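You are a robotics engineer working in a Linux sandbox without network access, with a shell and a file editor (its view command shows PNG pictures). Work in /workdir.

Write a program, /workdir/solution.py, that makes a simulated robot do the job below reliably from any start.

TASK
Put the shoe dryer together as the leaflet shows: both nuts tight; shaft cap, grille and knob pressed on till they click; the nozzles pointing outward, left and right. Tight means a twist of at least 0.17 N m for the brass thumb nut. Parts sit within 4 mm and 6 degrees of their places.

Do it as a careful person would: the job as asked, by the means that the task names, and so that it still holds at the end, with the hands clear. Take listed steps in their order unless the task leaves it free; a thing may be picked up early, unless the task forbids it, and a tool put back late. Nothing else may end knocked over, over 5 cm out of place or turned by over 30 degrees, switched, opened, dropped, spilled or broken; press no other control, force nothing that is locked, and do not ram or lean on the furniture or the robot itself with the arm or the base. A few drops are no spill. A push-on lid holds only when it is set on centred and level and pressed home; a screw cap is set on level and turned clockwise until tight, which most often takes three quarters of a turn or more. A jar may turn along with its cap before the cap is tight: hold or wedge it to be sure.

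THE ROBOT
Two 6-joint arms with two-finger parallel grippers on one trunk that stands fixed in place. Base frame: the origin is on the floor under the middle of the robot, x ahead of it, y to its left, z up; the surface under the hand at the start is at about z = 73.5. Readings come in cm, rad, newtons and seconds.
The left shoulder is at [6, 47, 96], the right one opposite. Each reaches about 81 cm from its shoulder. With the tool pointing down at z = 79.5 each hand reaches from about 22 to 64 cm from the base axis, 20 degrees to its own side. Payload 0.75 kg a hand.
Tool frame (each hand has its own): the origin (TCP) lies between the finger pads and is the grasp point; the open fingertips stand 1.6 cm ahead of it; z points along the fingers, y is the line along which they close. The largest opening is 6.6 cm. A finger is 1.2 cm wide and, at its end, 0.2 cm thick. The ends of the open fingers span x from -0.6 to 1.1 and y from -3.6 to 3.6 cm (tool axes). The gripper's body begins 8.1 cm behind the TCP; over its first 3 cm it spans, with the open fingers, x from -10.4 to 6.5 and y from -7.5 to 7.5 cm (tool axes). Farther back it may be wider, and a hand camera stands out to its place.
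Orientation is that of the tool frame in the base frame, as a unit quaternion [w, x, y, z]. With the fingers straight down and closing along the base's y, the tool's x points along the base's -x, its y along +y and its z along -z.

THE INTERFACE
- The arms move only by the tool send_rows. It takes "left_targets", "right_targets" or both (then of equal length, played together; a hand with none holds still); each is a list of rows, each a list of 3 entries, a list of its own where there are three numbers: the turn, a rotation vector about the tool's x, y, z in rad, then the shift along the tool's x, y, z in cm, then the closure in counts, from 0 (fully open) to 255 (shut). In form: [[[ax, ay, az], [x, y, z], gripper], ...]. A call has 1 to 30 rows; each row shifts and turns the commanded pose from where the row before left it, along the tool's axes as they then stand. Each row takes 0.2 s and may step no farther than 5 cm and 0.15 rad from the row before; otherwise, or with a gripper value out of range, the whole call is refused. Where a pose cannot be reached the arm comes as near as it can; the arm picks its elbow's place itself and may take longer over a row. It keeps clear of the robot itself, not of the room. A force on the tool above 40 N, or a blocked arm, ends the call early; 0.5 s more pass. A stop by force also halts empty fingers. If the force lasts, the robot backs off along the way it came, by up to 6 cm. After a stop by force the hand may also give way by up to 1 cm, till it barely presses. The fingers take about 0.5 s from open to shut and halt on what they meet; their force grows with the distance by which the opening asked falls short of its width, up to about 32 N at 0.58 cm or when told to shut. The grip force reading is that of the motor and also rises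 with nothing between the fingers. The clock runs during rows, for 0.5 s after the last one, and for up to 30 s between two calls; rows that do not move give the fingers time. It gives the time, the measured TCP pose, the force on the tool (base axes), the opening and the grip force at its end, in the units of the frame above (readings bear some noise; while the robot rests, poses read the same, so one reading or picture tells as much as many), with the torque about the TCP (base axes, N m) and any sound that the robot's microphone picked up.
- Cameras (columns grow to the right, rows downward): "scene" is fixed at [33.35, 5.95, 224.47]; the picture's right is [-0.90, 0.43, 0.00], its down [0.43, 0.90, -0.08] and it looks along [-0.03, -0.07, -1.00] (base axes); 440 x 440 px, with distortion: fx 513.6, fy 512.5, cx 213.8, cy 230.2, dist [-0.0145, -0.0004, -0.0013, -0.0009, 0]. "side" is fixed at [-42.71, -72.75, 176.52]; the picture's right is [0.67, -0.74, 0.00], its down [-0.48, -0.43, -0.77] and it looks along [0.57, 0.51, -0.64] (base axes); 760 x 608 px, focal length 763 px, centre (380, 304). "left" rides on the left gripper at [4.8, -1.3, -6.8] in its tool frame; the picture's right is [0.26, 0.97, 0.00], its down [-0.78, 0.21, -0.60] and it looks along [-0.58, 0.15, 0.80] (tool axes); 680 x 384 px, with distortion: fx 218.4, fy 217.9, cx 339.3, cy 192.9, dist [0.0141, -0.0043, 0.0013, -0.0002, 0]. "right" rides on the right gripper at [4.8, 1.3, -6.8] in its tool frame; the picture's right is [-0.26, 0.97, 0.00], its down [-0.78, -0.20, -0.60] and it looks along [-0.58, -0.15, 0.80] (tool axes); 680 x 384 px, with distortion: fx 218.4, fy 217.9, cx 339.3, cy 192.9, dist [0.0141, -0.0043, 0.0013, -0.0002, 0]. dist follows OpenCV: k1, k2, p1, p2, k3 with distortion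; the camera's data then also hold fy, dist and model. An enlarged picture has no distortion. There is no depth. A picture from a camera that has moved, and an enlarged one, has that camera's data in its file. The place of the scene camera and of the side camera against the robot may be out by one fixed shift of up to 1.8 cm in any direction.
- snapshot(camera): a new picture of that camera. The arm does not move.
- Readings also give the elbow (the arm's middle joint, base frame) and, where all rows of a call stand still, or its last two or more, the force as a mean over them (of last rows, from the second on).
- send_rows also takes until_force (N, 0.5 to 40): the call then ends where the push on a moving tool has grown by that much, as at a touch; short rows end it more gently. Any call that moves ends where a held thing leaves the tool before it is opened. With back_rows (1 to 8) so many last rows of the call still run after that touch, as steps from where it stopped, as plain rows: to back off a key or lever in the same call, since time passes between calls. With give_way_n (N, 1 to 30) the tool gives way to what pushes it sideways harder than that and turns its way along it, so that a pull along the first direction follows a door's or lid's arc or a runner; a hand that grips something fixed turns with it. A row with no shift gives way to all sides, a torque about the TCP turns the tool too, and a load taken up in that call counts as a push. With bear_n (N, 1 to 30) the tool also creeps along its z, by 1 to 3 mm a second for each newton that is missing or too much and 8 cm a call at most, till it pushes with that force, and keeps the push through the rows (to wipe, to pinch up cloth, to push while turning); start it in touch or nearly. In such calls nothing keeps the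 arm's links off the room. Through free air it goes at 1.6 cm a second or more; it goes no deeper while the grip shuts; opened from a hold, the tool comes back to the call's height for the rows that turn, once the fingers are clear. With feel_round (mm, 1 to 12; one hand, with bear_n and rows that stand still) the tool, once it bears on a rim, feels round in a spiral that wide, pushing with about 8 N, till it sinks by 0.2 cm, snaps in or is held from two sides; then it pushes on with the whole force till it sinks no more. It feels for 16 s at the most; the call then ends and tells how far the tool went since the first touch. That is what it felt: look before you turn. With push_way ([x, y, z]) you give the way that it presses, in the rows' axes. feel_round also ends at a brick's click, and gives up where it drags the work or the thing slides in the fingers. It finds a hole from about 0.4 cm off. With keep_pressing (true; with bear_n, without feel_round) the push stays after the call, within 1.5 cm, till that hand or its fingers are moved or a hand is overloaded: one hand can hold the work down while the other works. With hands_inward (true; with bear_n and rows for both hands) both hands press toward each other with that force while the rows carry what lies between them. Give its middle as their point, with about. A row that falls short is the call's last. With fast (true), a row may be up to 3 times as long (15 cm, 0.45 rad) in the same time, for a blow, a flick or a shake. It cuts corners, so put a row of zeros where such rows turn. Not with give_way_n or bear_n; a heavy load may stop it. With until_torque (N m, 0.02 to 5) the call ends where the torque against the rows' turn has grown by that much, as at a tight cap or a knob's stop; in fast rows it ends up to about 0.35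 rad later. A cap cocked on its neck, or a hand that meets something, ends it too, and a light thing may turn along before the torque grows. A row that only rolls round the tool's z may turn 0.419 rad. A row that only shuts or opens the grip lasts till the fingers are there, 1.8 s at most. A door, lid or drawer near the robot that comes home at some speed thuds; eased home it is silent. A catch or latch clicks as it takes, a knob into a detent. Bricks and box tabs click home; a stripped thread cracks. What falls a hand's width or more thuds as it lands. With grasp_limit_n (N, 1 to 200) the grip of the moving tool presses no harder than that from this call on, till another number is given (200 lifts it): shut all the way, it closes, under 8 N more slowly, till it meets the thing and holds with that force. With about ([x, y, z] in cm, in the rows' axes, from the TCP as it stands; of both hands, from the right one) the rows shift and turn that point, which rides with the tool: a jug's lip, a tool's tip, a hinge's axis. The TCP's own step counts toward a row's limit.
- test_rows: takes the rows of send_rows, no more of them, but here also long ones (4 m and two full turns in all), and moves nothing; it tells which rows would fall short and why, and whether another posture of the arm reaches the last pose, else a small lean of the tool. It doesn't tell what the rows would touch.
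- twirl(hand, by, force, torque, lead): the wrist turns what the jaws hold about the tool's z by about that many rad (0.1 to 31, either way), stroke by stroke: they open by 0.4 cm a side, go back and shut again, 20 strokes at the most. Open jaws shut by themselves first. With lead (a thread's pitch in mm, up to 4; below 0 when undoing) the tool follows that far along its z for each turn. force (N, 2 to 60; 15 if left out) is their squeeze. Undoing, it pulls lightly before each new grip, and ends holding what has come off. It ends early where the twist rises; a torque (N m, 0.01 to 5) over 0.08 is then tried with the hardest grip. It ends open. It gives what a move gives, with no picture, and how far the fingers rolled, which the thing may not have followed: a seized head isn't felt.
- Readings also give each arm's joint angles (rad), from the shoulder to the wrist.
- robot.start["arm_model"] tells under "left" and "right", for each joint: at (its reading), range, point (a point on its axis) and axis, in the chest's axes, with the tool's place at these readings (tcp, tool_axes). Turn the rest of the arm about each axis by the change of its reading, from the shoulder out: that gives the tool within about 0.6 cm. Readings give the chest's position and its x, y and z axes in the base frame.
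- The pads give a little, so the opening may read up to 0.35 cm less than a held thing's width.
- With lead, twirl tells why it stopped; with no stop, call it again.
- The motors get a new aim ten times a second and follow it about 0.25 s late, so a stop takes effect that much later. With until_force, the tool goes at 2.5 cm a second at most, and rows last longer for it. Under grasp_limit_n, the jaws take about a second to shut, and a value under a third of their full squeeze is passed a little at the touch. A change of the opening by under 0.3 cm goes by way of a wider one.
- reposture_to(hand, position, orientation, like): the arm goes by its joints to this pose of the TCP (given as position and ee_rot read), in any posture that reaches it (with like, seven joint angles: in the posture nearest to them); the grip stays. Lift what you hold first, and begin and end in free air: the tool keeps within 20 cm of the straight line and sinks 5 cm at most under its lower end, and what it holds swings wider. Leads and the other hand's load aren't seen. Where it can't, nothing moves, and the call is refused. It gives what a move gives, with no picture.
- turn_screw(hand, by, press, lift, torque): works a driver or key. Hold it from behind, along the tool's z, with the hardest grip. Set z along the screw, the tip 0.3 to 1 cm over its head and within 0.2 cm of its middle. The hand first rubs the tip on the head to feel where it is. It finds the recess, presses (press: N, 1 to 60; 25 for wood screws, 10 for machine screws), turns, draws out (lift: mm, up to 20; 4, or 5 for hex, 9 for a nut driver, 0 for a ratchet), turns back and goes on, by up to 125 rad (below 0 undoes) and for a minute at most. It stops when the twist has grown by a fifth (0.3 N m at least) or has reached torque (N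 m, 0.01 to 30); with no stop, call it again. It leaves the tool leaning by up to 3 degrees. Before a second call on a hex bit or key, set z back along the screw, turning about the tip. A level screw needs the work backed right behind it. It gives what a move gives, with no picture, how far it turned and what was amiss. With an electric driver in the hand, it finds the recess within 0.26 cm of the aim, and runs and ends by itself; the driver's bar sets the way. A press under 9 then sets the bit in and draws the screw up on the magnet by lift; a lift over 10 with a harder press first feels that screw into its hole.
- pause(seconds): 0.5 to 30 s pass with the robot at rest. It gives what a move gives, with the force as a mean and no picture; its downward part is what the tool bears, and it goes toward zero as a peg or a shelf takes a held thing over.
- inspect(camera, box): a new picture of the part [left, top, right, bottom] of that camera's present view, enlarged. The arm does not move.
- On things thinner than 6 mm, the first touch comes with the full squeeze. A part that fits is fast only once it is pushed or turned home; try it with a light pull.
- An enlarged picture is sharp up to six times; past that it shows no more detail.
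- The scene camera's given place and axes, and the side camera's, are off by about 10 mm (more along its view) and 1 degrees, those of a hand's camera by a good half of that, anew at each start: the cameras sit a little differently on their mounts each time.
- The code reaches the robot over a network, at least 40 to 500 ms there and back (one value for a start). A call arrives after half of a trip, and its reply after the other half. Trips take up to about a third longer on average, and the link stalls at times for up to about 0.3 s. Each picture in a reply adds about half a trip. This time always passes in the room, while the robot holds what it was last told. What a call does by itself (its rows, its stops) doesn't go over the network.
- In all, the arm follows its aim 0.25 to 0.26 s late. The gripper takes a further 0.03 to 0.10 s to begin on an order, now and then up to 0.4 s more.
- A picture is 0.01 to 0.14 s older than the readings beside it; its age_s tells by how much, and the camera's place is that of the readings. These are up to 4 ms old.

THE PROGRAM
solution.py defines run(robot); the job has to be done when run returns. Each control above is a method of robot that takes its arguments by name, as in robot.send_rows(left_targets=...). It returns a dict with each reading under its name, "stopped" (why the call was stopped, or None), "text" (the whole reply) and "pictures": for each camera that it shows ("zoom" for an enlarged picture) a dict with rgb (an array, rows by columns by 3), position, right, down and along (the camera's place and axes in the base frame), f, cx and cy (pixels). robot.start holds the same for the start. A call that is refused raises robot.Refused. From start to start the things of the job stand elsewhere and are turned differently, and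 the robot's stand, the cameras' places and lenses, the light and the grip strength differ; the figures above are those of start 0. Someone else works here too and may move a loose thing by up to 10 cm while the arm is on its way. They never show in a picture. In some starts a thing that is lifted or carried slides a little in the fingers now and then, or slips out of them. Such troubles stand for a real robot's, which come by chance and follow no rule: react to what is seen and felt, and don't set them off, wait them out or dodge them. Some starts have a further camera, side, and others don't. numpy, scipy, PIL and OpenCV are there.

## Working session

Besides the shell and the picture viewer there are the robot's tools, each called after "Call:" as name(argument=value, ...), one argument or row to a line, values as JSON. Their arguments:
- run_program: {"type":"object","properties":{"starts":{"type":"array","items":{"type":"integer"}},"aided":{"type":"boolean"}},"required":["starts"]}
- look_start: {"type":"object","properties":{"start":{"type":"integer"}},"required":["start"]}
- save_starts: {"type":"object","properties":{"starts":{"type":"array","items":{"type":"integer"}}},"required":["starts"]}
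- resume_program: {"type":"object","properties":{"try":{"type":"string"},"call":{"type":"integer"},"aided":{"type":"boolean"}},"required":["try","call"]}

Start 0 reads:
clock: 0.0
left_position: [34.07, 9.62, 98.45]
left_ee_rot: [-0.004, 0.001, 1.0, 0.005]
left_contact_force: [-0.2, -0.3, 0.1]
left_moment: [-0.01, 0.01, 0.0]
left_grip_width: 6.59
left_grasp_force: 0.0
left_joint angles: [0.927, 0.4, 0.0, 1.267, 0.002, 1.489, 0.925]
left_elbow: [16.59, 33.07, 121.42]
right_position: [36.69, -20.04, 100.48]
right_ee_rot: [-0.004, 0.0, 1.0, -0.004]
right_contact_force: [0.1, -0.5, 0.1]
right_moment: [0.0, 0.03, 0.01]
right_grip_width: 6.62
right_grasp_force: 0.1
right_joint angles: [0.721, 0.185, 0.0, 1.518, 0.0, 1.45, 0.719]
right_elbow: [14.26, -39.81, 124.25]
chest position: [-0.0, 0.01, 96.02]
chest axes: [[1.0, -0.0002, 0.0], [0.0002, 1.0, 0.0], [0.0, 0.0, 1.0]]
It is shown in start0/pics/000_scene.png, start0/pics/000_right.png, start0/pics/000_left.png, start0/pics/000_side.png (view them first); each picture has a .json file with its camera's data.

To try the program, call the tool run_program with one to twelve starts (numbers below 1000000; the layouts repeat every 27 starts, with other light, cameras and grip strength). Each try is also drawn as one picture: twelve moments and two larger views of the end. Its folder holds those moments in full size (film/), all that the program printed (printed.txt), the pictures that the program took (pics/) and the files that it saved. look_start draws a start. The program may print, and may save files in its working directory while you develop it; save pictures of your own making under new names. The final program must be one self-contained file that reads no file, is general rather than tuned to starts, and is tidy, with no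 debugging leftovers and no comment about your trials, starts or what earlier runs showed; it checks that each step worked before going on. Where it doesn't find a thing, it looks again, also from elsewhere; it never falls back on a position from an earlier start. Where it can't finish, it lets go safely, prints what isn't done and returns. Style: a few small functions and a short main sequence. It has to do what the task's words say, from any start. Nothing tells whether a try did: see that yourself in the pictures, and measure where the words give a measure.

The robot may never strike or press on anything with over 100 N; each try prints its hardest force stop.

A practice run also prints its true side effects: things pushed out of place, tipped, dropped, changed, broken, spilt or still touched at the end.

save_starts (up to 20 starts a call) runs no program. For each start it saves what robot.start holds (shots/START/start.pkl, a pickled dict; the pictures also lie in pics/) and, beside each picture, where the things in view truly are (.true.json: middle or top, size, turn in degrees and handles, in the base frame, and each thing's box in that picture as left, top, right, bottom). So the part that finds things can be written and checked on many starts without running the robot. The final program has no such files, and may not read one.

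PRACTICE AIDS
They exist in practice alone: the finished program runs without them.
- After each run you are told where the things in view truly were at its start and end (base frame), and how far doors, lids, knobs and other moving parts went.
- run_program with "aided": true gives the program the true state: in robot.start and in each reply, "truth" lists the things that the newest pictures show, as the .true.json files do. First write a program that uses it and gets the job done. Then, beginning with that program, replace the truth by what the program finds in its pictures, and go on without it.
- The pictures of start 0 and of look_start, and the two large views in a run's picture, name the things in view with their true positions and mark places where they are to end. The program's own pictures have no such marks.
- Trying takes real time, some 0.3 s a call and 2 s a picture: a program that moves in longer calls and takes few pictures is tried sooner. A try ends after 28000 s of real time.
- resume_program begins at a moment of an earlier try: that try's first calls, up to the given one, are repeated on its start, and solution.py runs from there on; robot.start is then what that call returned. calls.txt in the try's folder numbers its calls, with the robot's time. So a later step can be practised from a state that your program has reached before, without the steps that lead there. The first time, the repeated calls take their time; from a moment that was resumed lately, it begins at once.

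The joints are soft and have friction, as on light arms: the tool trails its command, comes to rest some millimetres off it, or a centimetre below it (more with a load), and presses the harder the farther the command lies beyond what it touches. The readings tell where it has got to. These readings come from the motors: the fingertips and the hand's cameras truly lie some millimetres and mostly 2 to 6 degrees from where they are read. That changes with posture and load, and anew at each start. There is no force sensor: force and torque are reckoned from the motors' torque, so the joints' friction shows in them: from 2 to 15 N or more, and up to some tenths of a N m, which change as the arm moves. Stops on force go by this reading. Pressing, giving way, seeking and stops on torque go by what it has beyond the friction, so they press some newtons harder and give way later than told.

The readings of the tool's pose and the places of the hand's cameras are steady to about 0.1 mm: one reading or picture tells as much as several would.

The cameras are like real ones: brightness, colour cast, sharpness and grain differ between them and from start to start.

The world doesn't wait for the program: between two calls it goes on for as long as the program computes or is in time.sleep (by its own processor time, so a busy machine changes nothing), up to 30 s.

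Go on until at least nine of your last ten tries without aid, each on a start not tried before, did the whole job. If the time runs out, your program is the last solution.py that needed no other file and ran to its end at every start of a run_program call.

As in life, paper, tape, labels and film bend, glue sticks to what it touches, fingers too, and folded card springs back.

```bash
cd /workdir; ls -laR . | head -50; cat start0/pics/*.json; nproc; free -g; python3 -V; pip list 2>/dev/null
```

```text
.:
total 16
drwxr-xr-x  4 agent agent 4096 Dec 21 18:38 .
drwxr-xr-x 22 root  root  4096 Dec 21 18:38 ..
drwxr-xr-x  2 agent agent 4096 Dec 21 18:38 pics
drwxr-xr-x  3 agent agent 4096 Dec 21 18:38 start0

./pics:
total 8
drwxr-xr-x 2 agent agent 4096 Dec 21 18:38 .
drwxr-xr-x 4 agent agent 4096 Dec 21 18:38 ..

./start0:
total 12
drwxr-xr-x 3 agent agent 4096 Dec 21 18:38 .
drwxr-xr-x 4 agent agent 4096 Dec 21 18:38 ..
drwxr-xr-x 2 agent agent 4096 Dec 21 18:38 pics

./start0/pics:
total 1624
drwxr-xr-x 2 agent agent   4096 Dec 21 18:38 .
drwxr-xr-x 3 agent agent   4096 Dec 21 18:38 ..
-rw-r--r-- 1 agent agent    273 Jan  1  1970 000_left.json
-rw-r--r-- 1 agent agent 365885 Jan  1  1970 000_left.png
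-rw-r--r-- 1 agent agent    278 Jan  1  1970 000_right.json
-rw-r--r-- 1 agent agent 346272 Jan  1  1970 000_right.png
-rw-r--r-- 1 agent agent    276 Jan  1  1970 000_scene.json
-rw-r--r-- 1 agent agent 298597 Jan  1  1970 000_scene.png
-rw-r--r-- 1 agent agent    196 Jan  1  1970 000_side.json
-rw-r--r-- 1 agent agent 622425 Jan  1  1970 000_side.png
{"position": [29.39, 8.39, 105.19], "right": [-0.2559, 0.9666, 0.0129], "down": [0.7805, 0.1988, 0.5927], "along": [0.5704, 0.1617, -0.8053], "f": 218.4, "cx": 339.3, "cy": 192.9, "fy": 217.9, "dist": [0.0141, -0.0043, 0.0013, -0.0002, 0], "model": "radial", "age_s": 0.03}{"position": [32.05, -18.72, 107.27], "right": [0.2537, 0.9673, -0.0091], "down": [0.7807, -0.1992, 0.5923], "along": [0.5711, -0.1574, -0.8056], "f": 218.4, "cx": 339.3, "cy": 192.9, "fy": 217.9, "dist": [0.0141, -0.0043, 0.0013, -0.0002, 0], "model": "radial", "age_s": 0.037}{"position": [33.35, 5.95, 224.47], "right": [-0.9045, 0.4264, 0.0], "down": [0.4251, 0.9016, -0.0799], "along": [-0.0341, -0.0723, -0.9968], "f": 513.6, "cx": 213.8, "cy": 230.2, "fy": 512.5, "dist": [-0.0145, -0.0004, -0.0013, -0.0009, 0], "model": "radial", "age_s": 0.076}{"position": [-42.71, -72.75, 176.52], "right": [0.6679, -0.7442, 0.0], "down": [-0.478, -0.4289, -0.7665], "along": [0.5705, 0.512, -0.6422], "f": 762.9, "cx": 380.0, "cy": 304.0, "age_s": 0.069}2
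               total        used        free      shared  buff/cache   available
Mem:               3           0           3           0           0           3
Swap:              0           0           0
Python 3.13.15
```

View /workdir/start0/pics/000_scene.png

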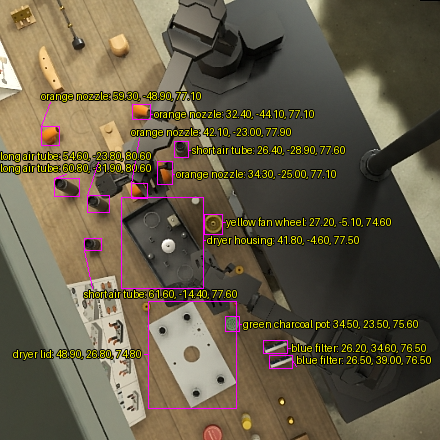

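View /workdir/start0/pics/000_right.png

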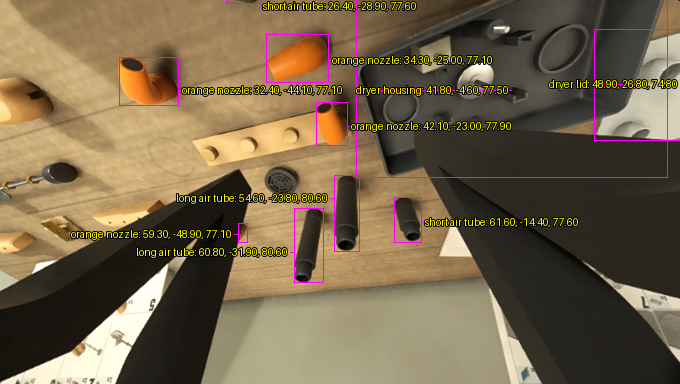

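View /workdir/start0/pics/000_left.png

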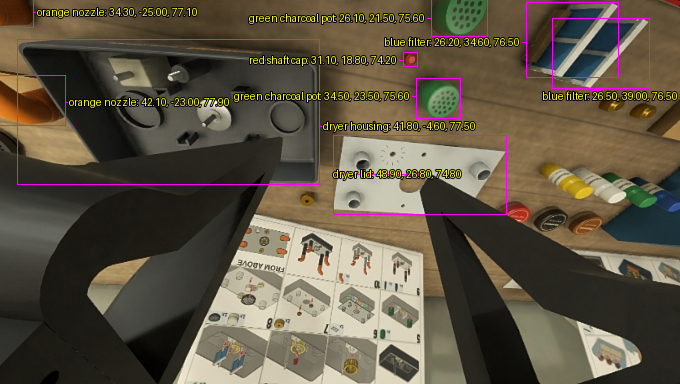

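View /workdir/start0/pics/000_side.png

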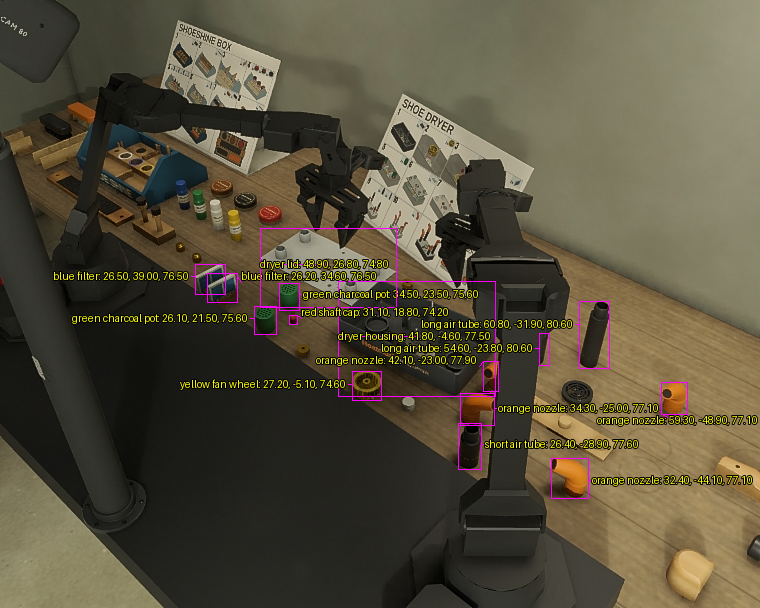

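Call:
save_starts(
  starts=[0,1,2,3,4,5,6,7,8,9,10,11,12,13],
)

```text
shots/0: start.pkl, pics/000_scene.true.json, pics/000_right.true.json, pics/000_left.true.json, pics/000_side.true.json
shots/1: start.pkl, pics/000_scene.true.json, pics/000_right.true.json, pics/000_left.true.json, pics/000_side.true.json
shots/2: start.pkl, pics/000_scene.true.json, pics/000_right.true.json, pics/000_left.true.json, pics/000_side.true.json
shots/3: start.pkl, pics/000_scene.true.json, pics/000_right.true.json, pics/000_left.true.json, pics/000_side.true.json
shots/4: start.pkl, pics/000_scene.true.json, pics/000_right.true.json, pics/000_left.true.json, pics/000_side.true.json
shots/5: start.pkl, pics/000_scene.true.json, pics/000_right.true.json, pics/000_left.true.json, pics/000_side.true.json
shots/6: start.pkl, pics/000_scene.true.json, pics/000_right.true.json, pics/000_left.true.json, pics/000_side.true.json
shots/7: start.pkl, pics/000_scene.true.json, pics/000_right.true.json, pics/000_left.true.json, pics/000_side.true.json
shots/8: start.pkl, pics/000_scene.true.json, pics/000_right.true.json, pics/000_left.true.json, pics/000_side.true.json
shots/9: start.pkl, pics/000_scene.true.json, pics/000_right.true.json, pics/000_left.true.json, pics/000_side.true.json
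shots/10: start.pkl, pics/000_scene.true.json, pics/000_right.true.json, pics/000_left.true.json, pics/000_side.true.json
shots/11: start.pkl, pics/000_scene.true.json, pics/000_right.true.json, pics/000_left.true.json, pics/000_side.true.json
shots/12: start.pkl, pics/000_scene.true.json, pics/000_right.true.json, pics/000_left.true.json, pics/000_side.true.json
shots/13: start.pkl, pics/000_scene.true.json, pics/000_right.true.json, pics/000_left.true.json, pics/000_side.true.json
```

Call:
save_starts(
  starts=[14,15,16,17,18,19,20,21,22,23,24,25,26],
)

```text
shots/14: start.pkl, pics/000_scene.true.json, pics/000_right.true.json, pics/000_left.true.json, pics/000_side.true.json
shots/15: start.pkl, pics/000_scene.true.json, pics/000_right.true.json, pics/000_left.true.json, pics/000_side.true.json
shots/16: start.pkl, pics/000_scene.true.json, pics/000_right.true.json, pics/000_left.true.json, pics/000_side.true.json
shots/17: start.pkl, pics/000_scene.true.json, pics/000_right.true.json, pics/000_left.true.json, pics/000_side.true.json
shots/18: start.pkl, pics/000_scene.true.json, pics/000_right.true.json, pics/000_left.true.json, pics/000_side.true.json
shots/19: start.pkl, pics/000_scene.true.json, pics/000_right.true.json, pics/000_left.true.json, pics/000_side.true.json
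shots/20: start.pkl, pics/000_scene.true.json, pics/000_right.true.json, pics/000_left.true.json, pics/000_side.true.json
shots/21: start.pkl, pics/000_scene.true.json, pics/000_right.true.json, pics/000_left.true.json, pics/000_side.true.json
shots/22: start.pkl, pics/000_scene.true.json, pics/000_right.true.json, pics/000_left.true.json, pics/000_side.true.json
shots/23: start.pkl, pics/000_scene.true.json, pics/000_right.true.json, pics/000_left.true.json, pics/000_side.true.json
shots/24: start.pkl, pics/000_scene.true.json, pics/000_right.true.json, pics/000_left.true.json, pics/000_side.true.json
shots/25: start.pkl, pics/000_scene.true.json, pics/000_right.true.json, pics/000_left.true.json, pics/000_side.true.json
shots/26: start.pkl, pics/000_scene.true.json, pics/000_right.true.json, pics/000_left.true.json, pics/000_side.true.json
```

```bash
cd /workdir; mkdir -p v; cat > mont.py <<'EOF'
import sys, cv2, numpy as np
def mont(files, out, cols, scale=1.0, labels=None):
    ims=[cv2.imread(f) if isinstance(f,str) else f for f in files]
    ims=[cv2.resize(i,None,fx=scale,fy=scale,interpolation=cv2.INTER_AREA if scale<1 else cv2.INTER_CUBIC) for i in ims]
    h=max(i.shape[0] for i in ims); w=max(i.shape[1] for i in ims)
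    rows=(len(ims)+cols-1)//cols
    M=np.zeros((rows*h,cols*w,3),np.uint8)
    for k,i in enumerate(ims):
        r,c=divmod(k,cols)
        M[r*h:r*h+i.shape[0],c*w:c*w+i.shape[1]]=i
        lab=labels[k] if labels else (files[k] if isinstance(files[k],str) else str(k))
        cv2.putText(M,lab[-40:],(c*w+3,r*h+14),cv2.FONT_HERSHEY_SIMPLEX,0.45,(0,255,255),1)
    cv2.imwrite(out,M)
if __name__=='__main__':
    mont(sys.argv[4:],sys.argv[1],int(sys.argv[2]),float(sys.argv[3]))
EOF
python3 mont.py v/a.png 4 1 shots/{0..11}/pics/000_scene.png; python3 mont.py v/b.png 4 1 shots/{12..26}/pics/000_scene.png
```

```text
(no output)
```

View /workdir/v/a.png

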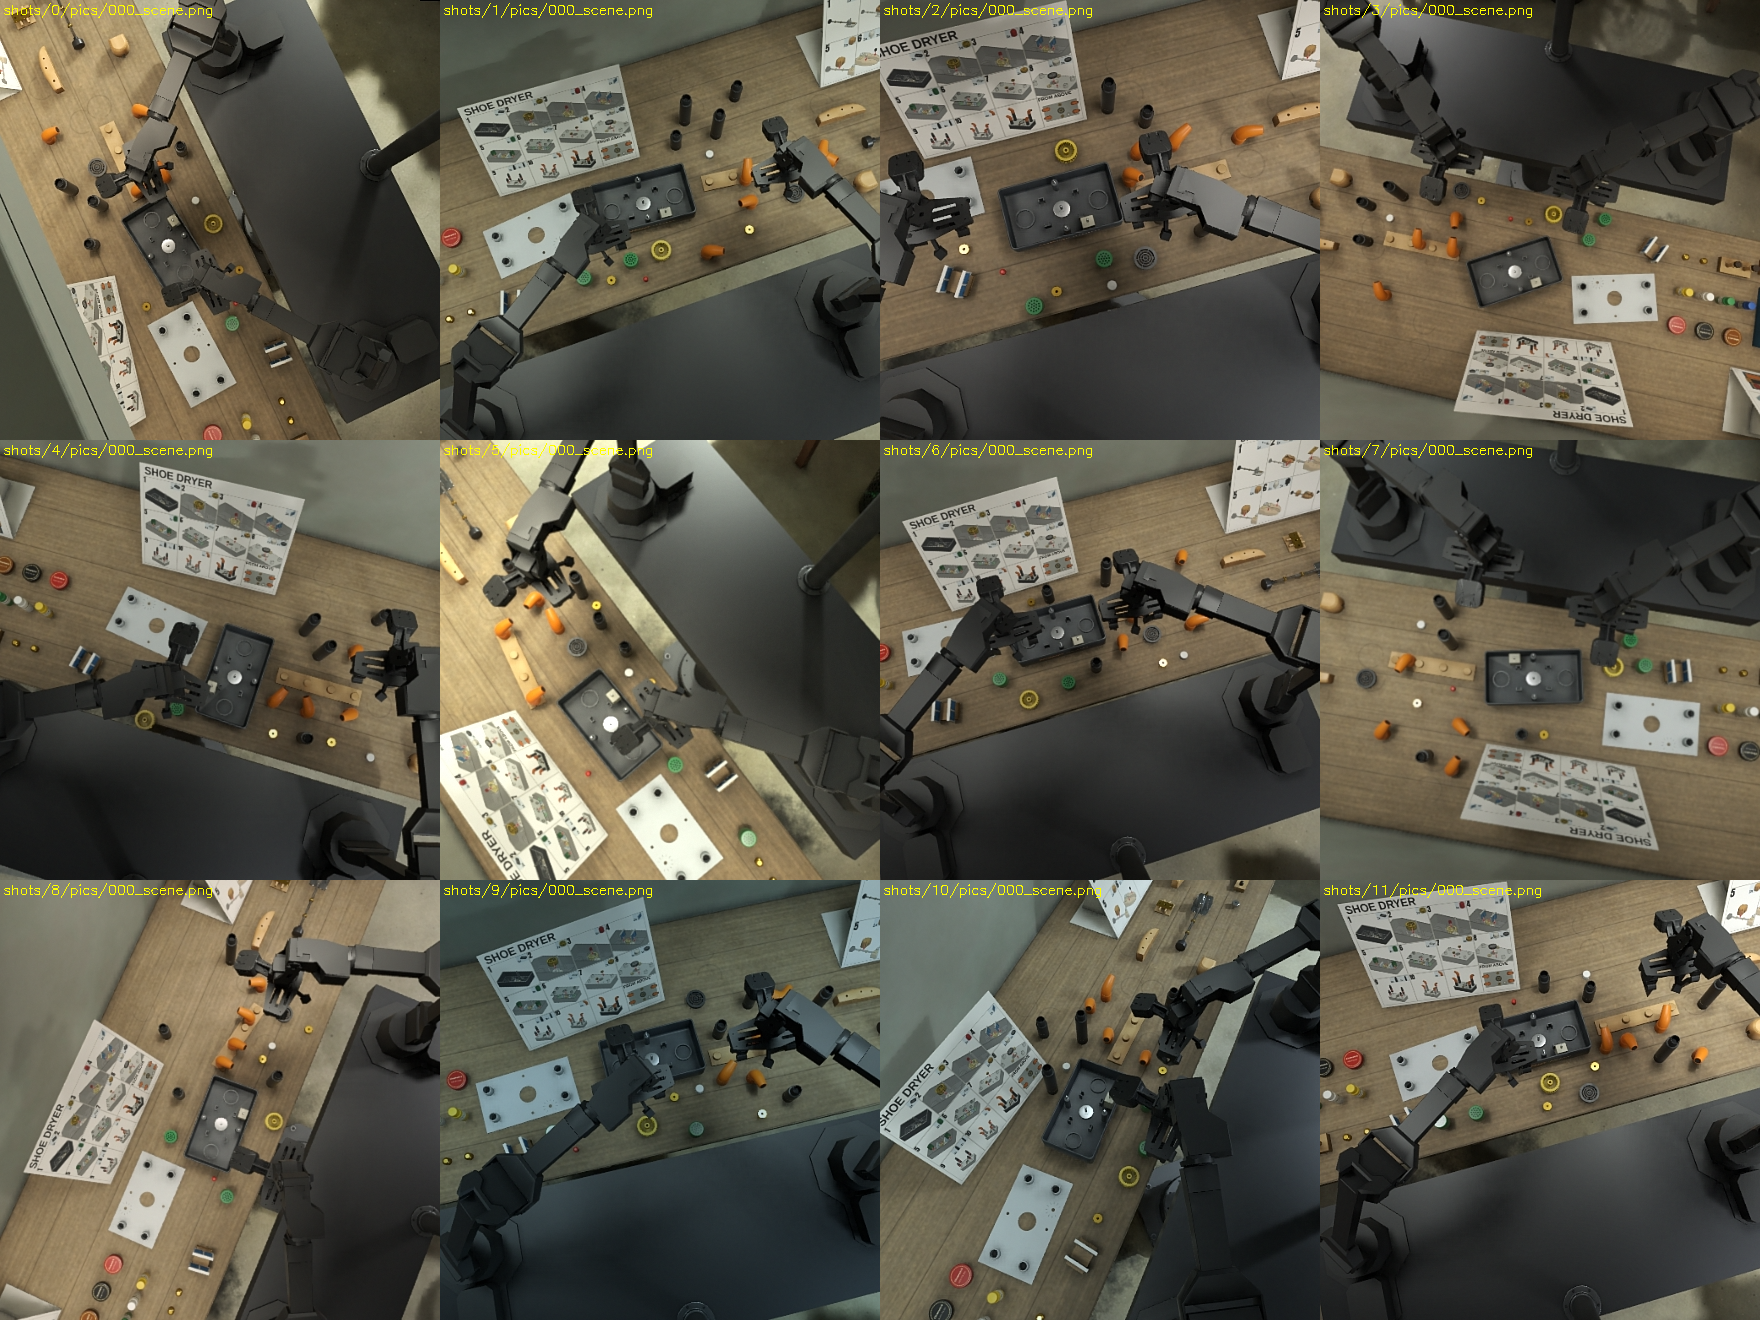

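```bash
cd /workdir; cat > solution.py <<'EOF'
import numpy as np, cv2
def save(n,r,c='zoom'):
    p=r['pictures'][c]
    cv2.imwrite(n,p['rgb'][:,:,::-1])
    print(n,p['rgb'].shape,{k:v for k,v in p.items() if k!='rgb'})
def run(robot):
    print(robot.start.keys())
    print(robot.start.get('truth'))
    print([m for m in dir(robot) if not m.startswith('_')])
    r=robot.inspect(camera='scene',box=[0,0,220,165]); save('leaf.png',r); print(r['text'])
    for i,(x,y) in enumerate([(0,30),(60,20),(125,10),(10,80),(70,70),(130,55)]):
        r=robot.inspect(camera='scene',box=[x,y,x+80,y+80]); save('leaf%d.png'%i,r)
    r=robot.inspect(camera='scene',box=[110,150,250,270]); save('hous.png',r)
    r=robot.snapshot(camera='scene'); print(r['text'])
EOF
```

```text
(no output)
```

Call:
run_program(
  starts=[2],
  aided=true,
)

```text
start 2: the program ran to its end; ended at 2 s after 9 calls; force stops 0; side effects: none; picture: runs/003_start2/film.png
truly, at the start (base frame, cm): dryer housing middle [44.0, 6.5, 77.5], turned -90.0 degrees; yellow fan wheel middle [58.0, 1.8, 74.6], turned -73.0 degrees; blue filter middle [34.5, 37.1, 76.5], turned -31.0 degrees; green charcoal pot middle [29.4, -0.1, 75.6], turned -158.0 degrees; blue filter middle [32.2, 33.3, 76.5], turned -31.0 degrees; green charcoal pot middle [23.1, 18.3, 75.6], turned 163.0 degrees; dryer lid middle [55.6, 38.6, 74.8], turned -89.0 degrees; long air tube middle [30.3, -24.8, 80.6], turned 1.0 degrees; orange nozzle middle [46.5, -11.9, 77.9], turned -145.0 degrees; long air tube middle [66.8, -11.3, 80.6], turned 71.0 degrees; orange nozzle middle [53.2, -16.5, 77.1], turned -80.0 degrees; short air tube middle [60.6, -19.4, 77.6], turned -15.0 degrees; orange nozzle middle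 [53.5, -25.6, 77.1], turned -64.0 degrees; short air tube middle [35.9, -16.1, 77.6], turned 123.0 degrees; orange nozzle middle [50.0, -42.2, 77.1], turned -108.0 degrees; red shaft cap middle [32.9, 24.0, 74.2], turned -63.0 degrees
truly, at the end (base frame, cm): dryer housing middle [44.0, 6.5, 77.5], turned -90.0 degrees; yellow fan wheel middle [58.0, 1.8, 74.6], turned -73.0 degrees; blue filter middle [34.5, 37.1, 76.5], turned -31.0 degrees; green charcoal pot middle [29.4, -0.1, 75.6], turned -158.0 degrees; blue filter middle [32.2, 33.3, 76.5], turned -31.0 degrees; green charcoal pot middle [23.1, 18.3, 75.6], turned 163.0 degrees; dryer lid middle [55.6, 38.6, 74.8], turned -89.0 degrees; long air tube middle [30.3, -24.8, 80.6], turned 1.0 degrees; orange nozzle middle [46.5, -11.9, 77.9], turned -145.0 degrees; long air tube middle [66.8, -11.3, 80.6], turned 71.0 degrees; orange nozzle middle [53.2, -16.5, 77.1], turned -80.0 degrees; short air tube middle [60.6, -19.4, 77.6], turned -15.0 degrees; orange nozzle middle [53.5, -25.6, 77.1], turned -64.0 degrees; short air tube middle [35.9, -16.1, 77.6], turned 123.0 degrees; orange nozzle middle [50.0, -42.2, 77.1], turned -108.0 degrees; red shaft cap middle [32.9, 24.0, 74.2], turned -63.0 degrees
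.6], 'size': [3.4, 3.4, 8.2], 'yaw': 123.0, 'tilt': 0, 'foot_top_z': [73.5, 81.7]}, {'name': 'orange nozzle', 'centre': [50.0, -42.2, 77.1], 'size': [6.2, 3.4, 7.3], 'yaw': -108.0, 'tilt': 0, 'foot_top_z': [73.5, 80.8]}, {'name': 'red shaft cap', 'centre': [32.9, 24.0, 74.2], 'size': [1.4, 1.4, 1.5], 'yaw': -63.0, 'tilt': 0, 'foot_top_z': [73.5, 75.0]}]
['Refused', 'start']
leaf.png (440, 440, 3) {'position': array([ 19.91,   3.27, 184.87]), 'right': array([-0.2418, -0.9703,  0.    ]), 'down': array([-0.9584,  0.2388, -0.1567]), 'along': array([ 0.152 , -0.0379, -0.9876]), 'f': 906.7, 'cx': 427.2, 'cy': 465.6, 'age_s': 0.1}
1.99 times; it has an f, cx and cy of its own
leaf0.png (440, 440, 3) {'position': array([ 19.91,   3.27, 184.87]), 'right': array([-0.2418, -0.9703,  0.    ]), 'down': array([-0.9584,  0.2388, -0.1567]), 'along': array([ 0.152 , -0.0379, -0.9876]), 'f': 2483.9, 'cx': 1169.9, 'cy': 1097.1, 'age_s': 0.093}
leaf1.png (440, 440, 3) {'position': array([ 19.91,   3.27, 184.87]), 'right': array([-0.2418, -0.9703,  0.    ]), 'down': array([-0.9584,  0.2388, -0.1567]), 'along': array([ 0.152 , -0.0379, -0.9876]), 'f': 2486.6, 'cx': 842.2, 'cy': 1152.4, 'age_s': 0.096}
leaf2.png (440, 440, 3) {'position': array([ 19.91,   3.27, 184.87]), 'right': array([-0.2418, -0.9703,  0.    ]), 'down': array([-0.9584,  0.2388, -0.1567]), 'along': array([ 0.152 , -0.0379, -0.9876]), 'f': 2489.2, 'cx': 486.7, 'cy': 1207.8, 'age_s': 0.098}
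leaf3.png (440, 440, 3) {'position': array([ 19.91,   3.27, 184.87]), 'right': array([-0.2418, -0.9703,  0.    ]), 'down': array([-0.9584,  0.2388, -0.1567]), 'along': array([ 0.152 , -0.0379, -0.9876]), 'f': 2491.8, 'cx': 1117.3, 'cy': 824.7, 'age_s': 0.088}
leaf4.png (440, 440, 3) {'position': array([ 19.91,   3.27, 184.87]), 'right': array([-0.2418, -0.9703,  0.    ]), 'down': array([-0.9584,  0.2388, -0.1567]), 'along': array([ 0.152 , -0.0379, -0.9876]), 'f': 2494.4, 'cx': 788.9, 'cy': 879.9, 'age_s': 0.09}
leaf5.png (440, 440, 3) {'position': array([ 19.91,   3.27, 184.87]), 'right': array([-0.2418, -0.9703,  0.    ]), 'down': array([-0.9584,  0.2388, -0.1567]), 'along': array([ 0.152 , -0.0379, -0.9876]), 'f': 2494.4, 'cx': 459.6, 'cy': 962.1, 'age_s': 0.083}
hous.png (440, 440, 3) {'position': array([ 19.91,   3.27, 184.87]), 'right': array([-0.2418, -0.9703,  0.    ]), 'down': array([-0.9584,  0.2388, -0.1567]), 'along': array([ 0.152 , -0.0379, -0.9876]), 'f': 1431.4, 'cx': 326.2, 'cy': 283.4, 'age_s': 0.076}
taken
```

```bash
cd /workdir; ls -R runs/003_start2 | head -50; cat runs/003_start2/calls.txt; python3 mont.py v/a.png 3 1.3 runs/003_start2/leaf?.png
```

```text
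runs/003_start2:
calls.txt
film
film.png
hous.png
leaf.png
leaf0.png
leaf1.png
leaf2.png
leaf3.png
leaf4.png
leaf5.png
pics
printed.txt
solution.py

runs/003_start2/film:
00_0s.png
01_0s.png
02_0s.png
03_1s.png
04_1s.png
05_1s.png
06_1s.png
07_1s.png
08_1s.png
09_2s.png
10_2s.png
11_2s.png

runs/003_start2/pics:
000_left.json
000_left.png
000_right.json
000_right.png
000_scene.json
000_scene.png
000_side.json
000_side.png
001_zoom.json
001_zoom.png
002_zoom.json
002_zoom.png
003_zoom.json
003_zoom.png
004_zoom.json
004_zoom.png
005_zoom.json
005_zoom.png
006_zoom.json
1 0.1 s inspect
2 0.3 s inspect
3 0.5 s inspect
4 0.6 s inspect
5 0.8 s inspect
6 1.0 s inspect
7 1.1 s inspect
8 1.3 s inspect
9 1.5 s snapshot
```

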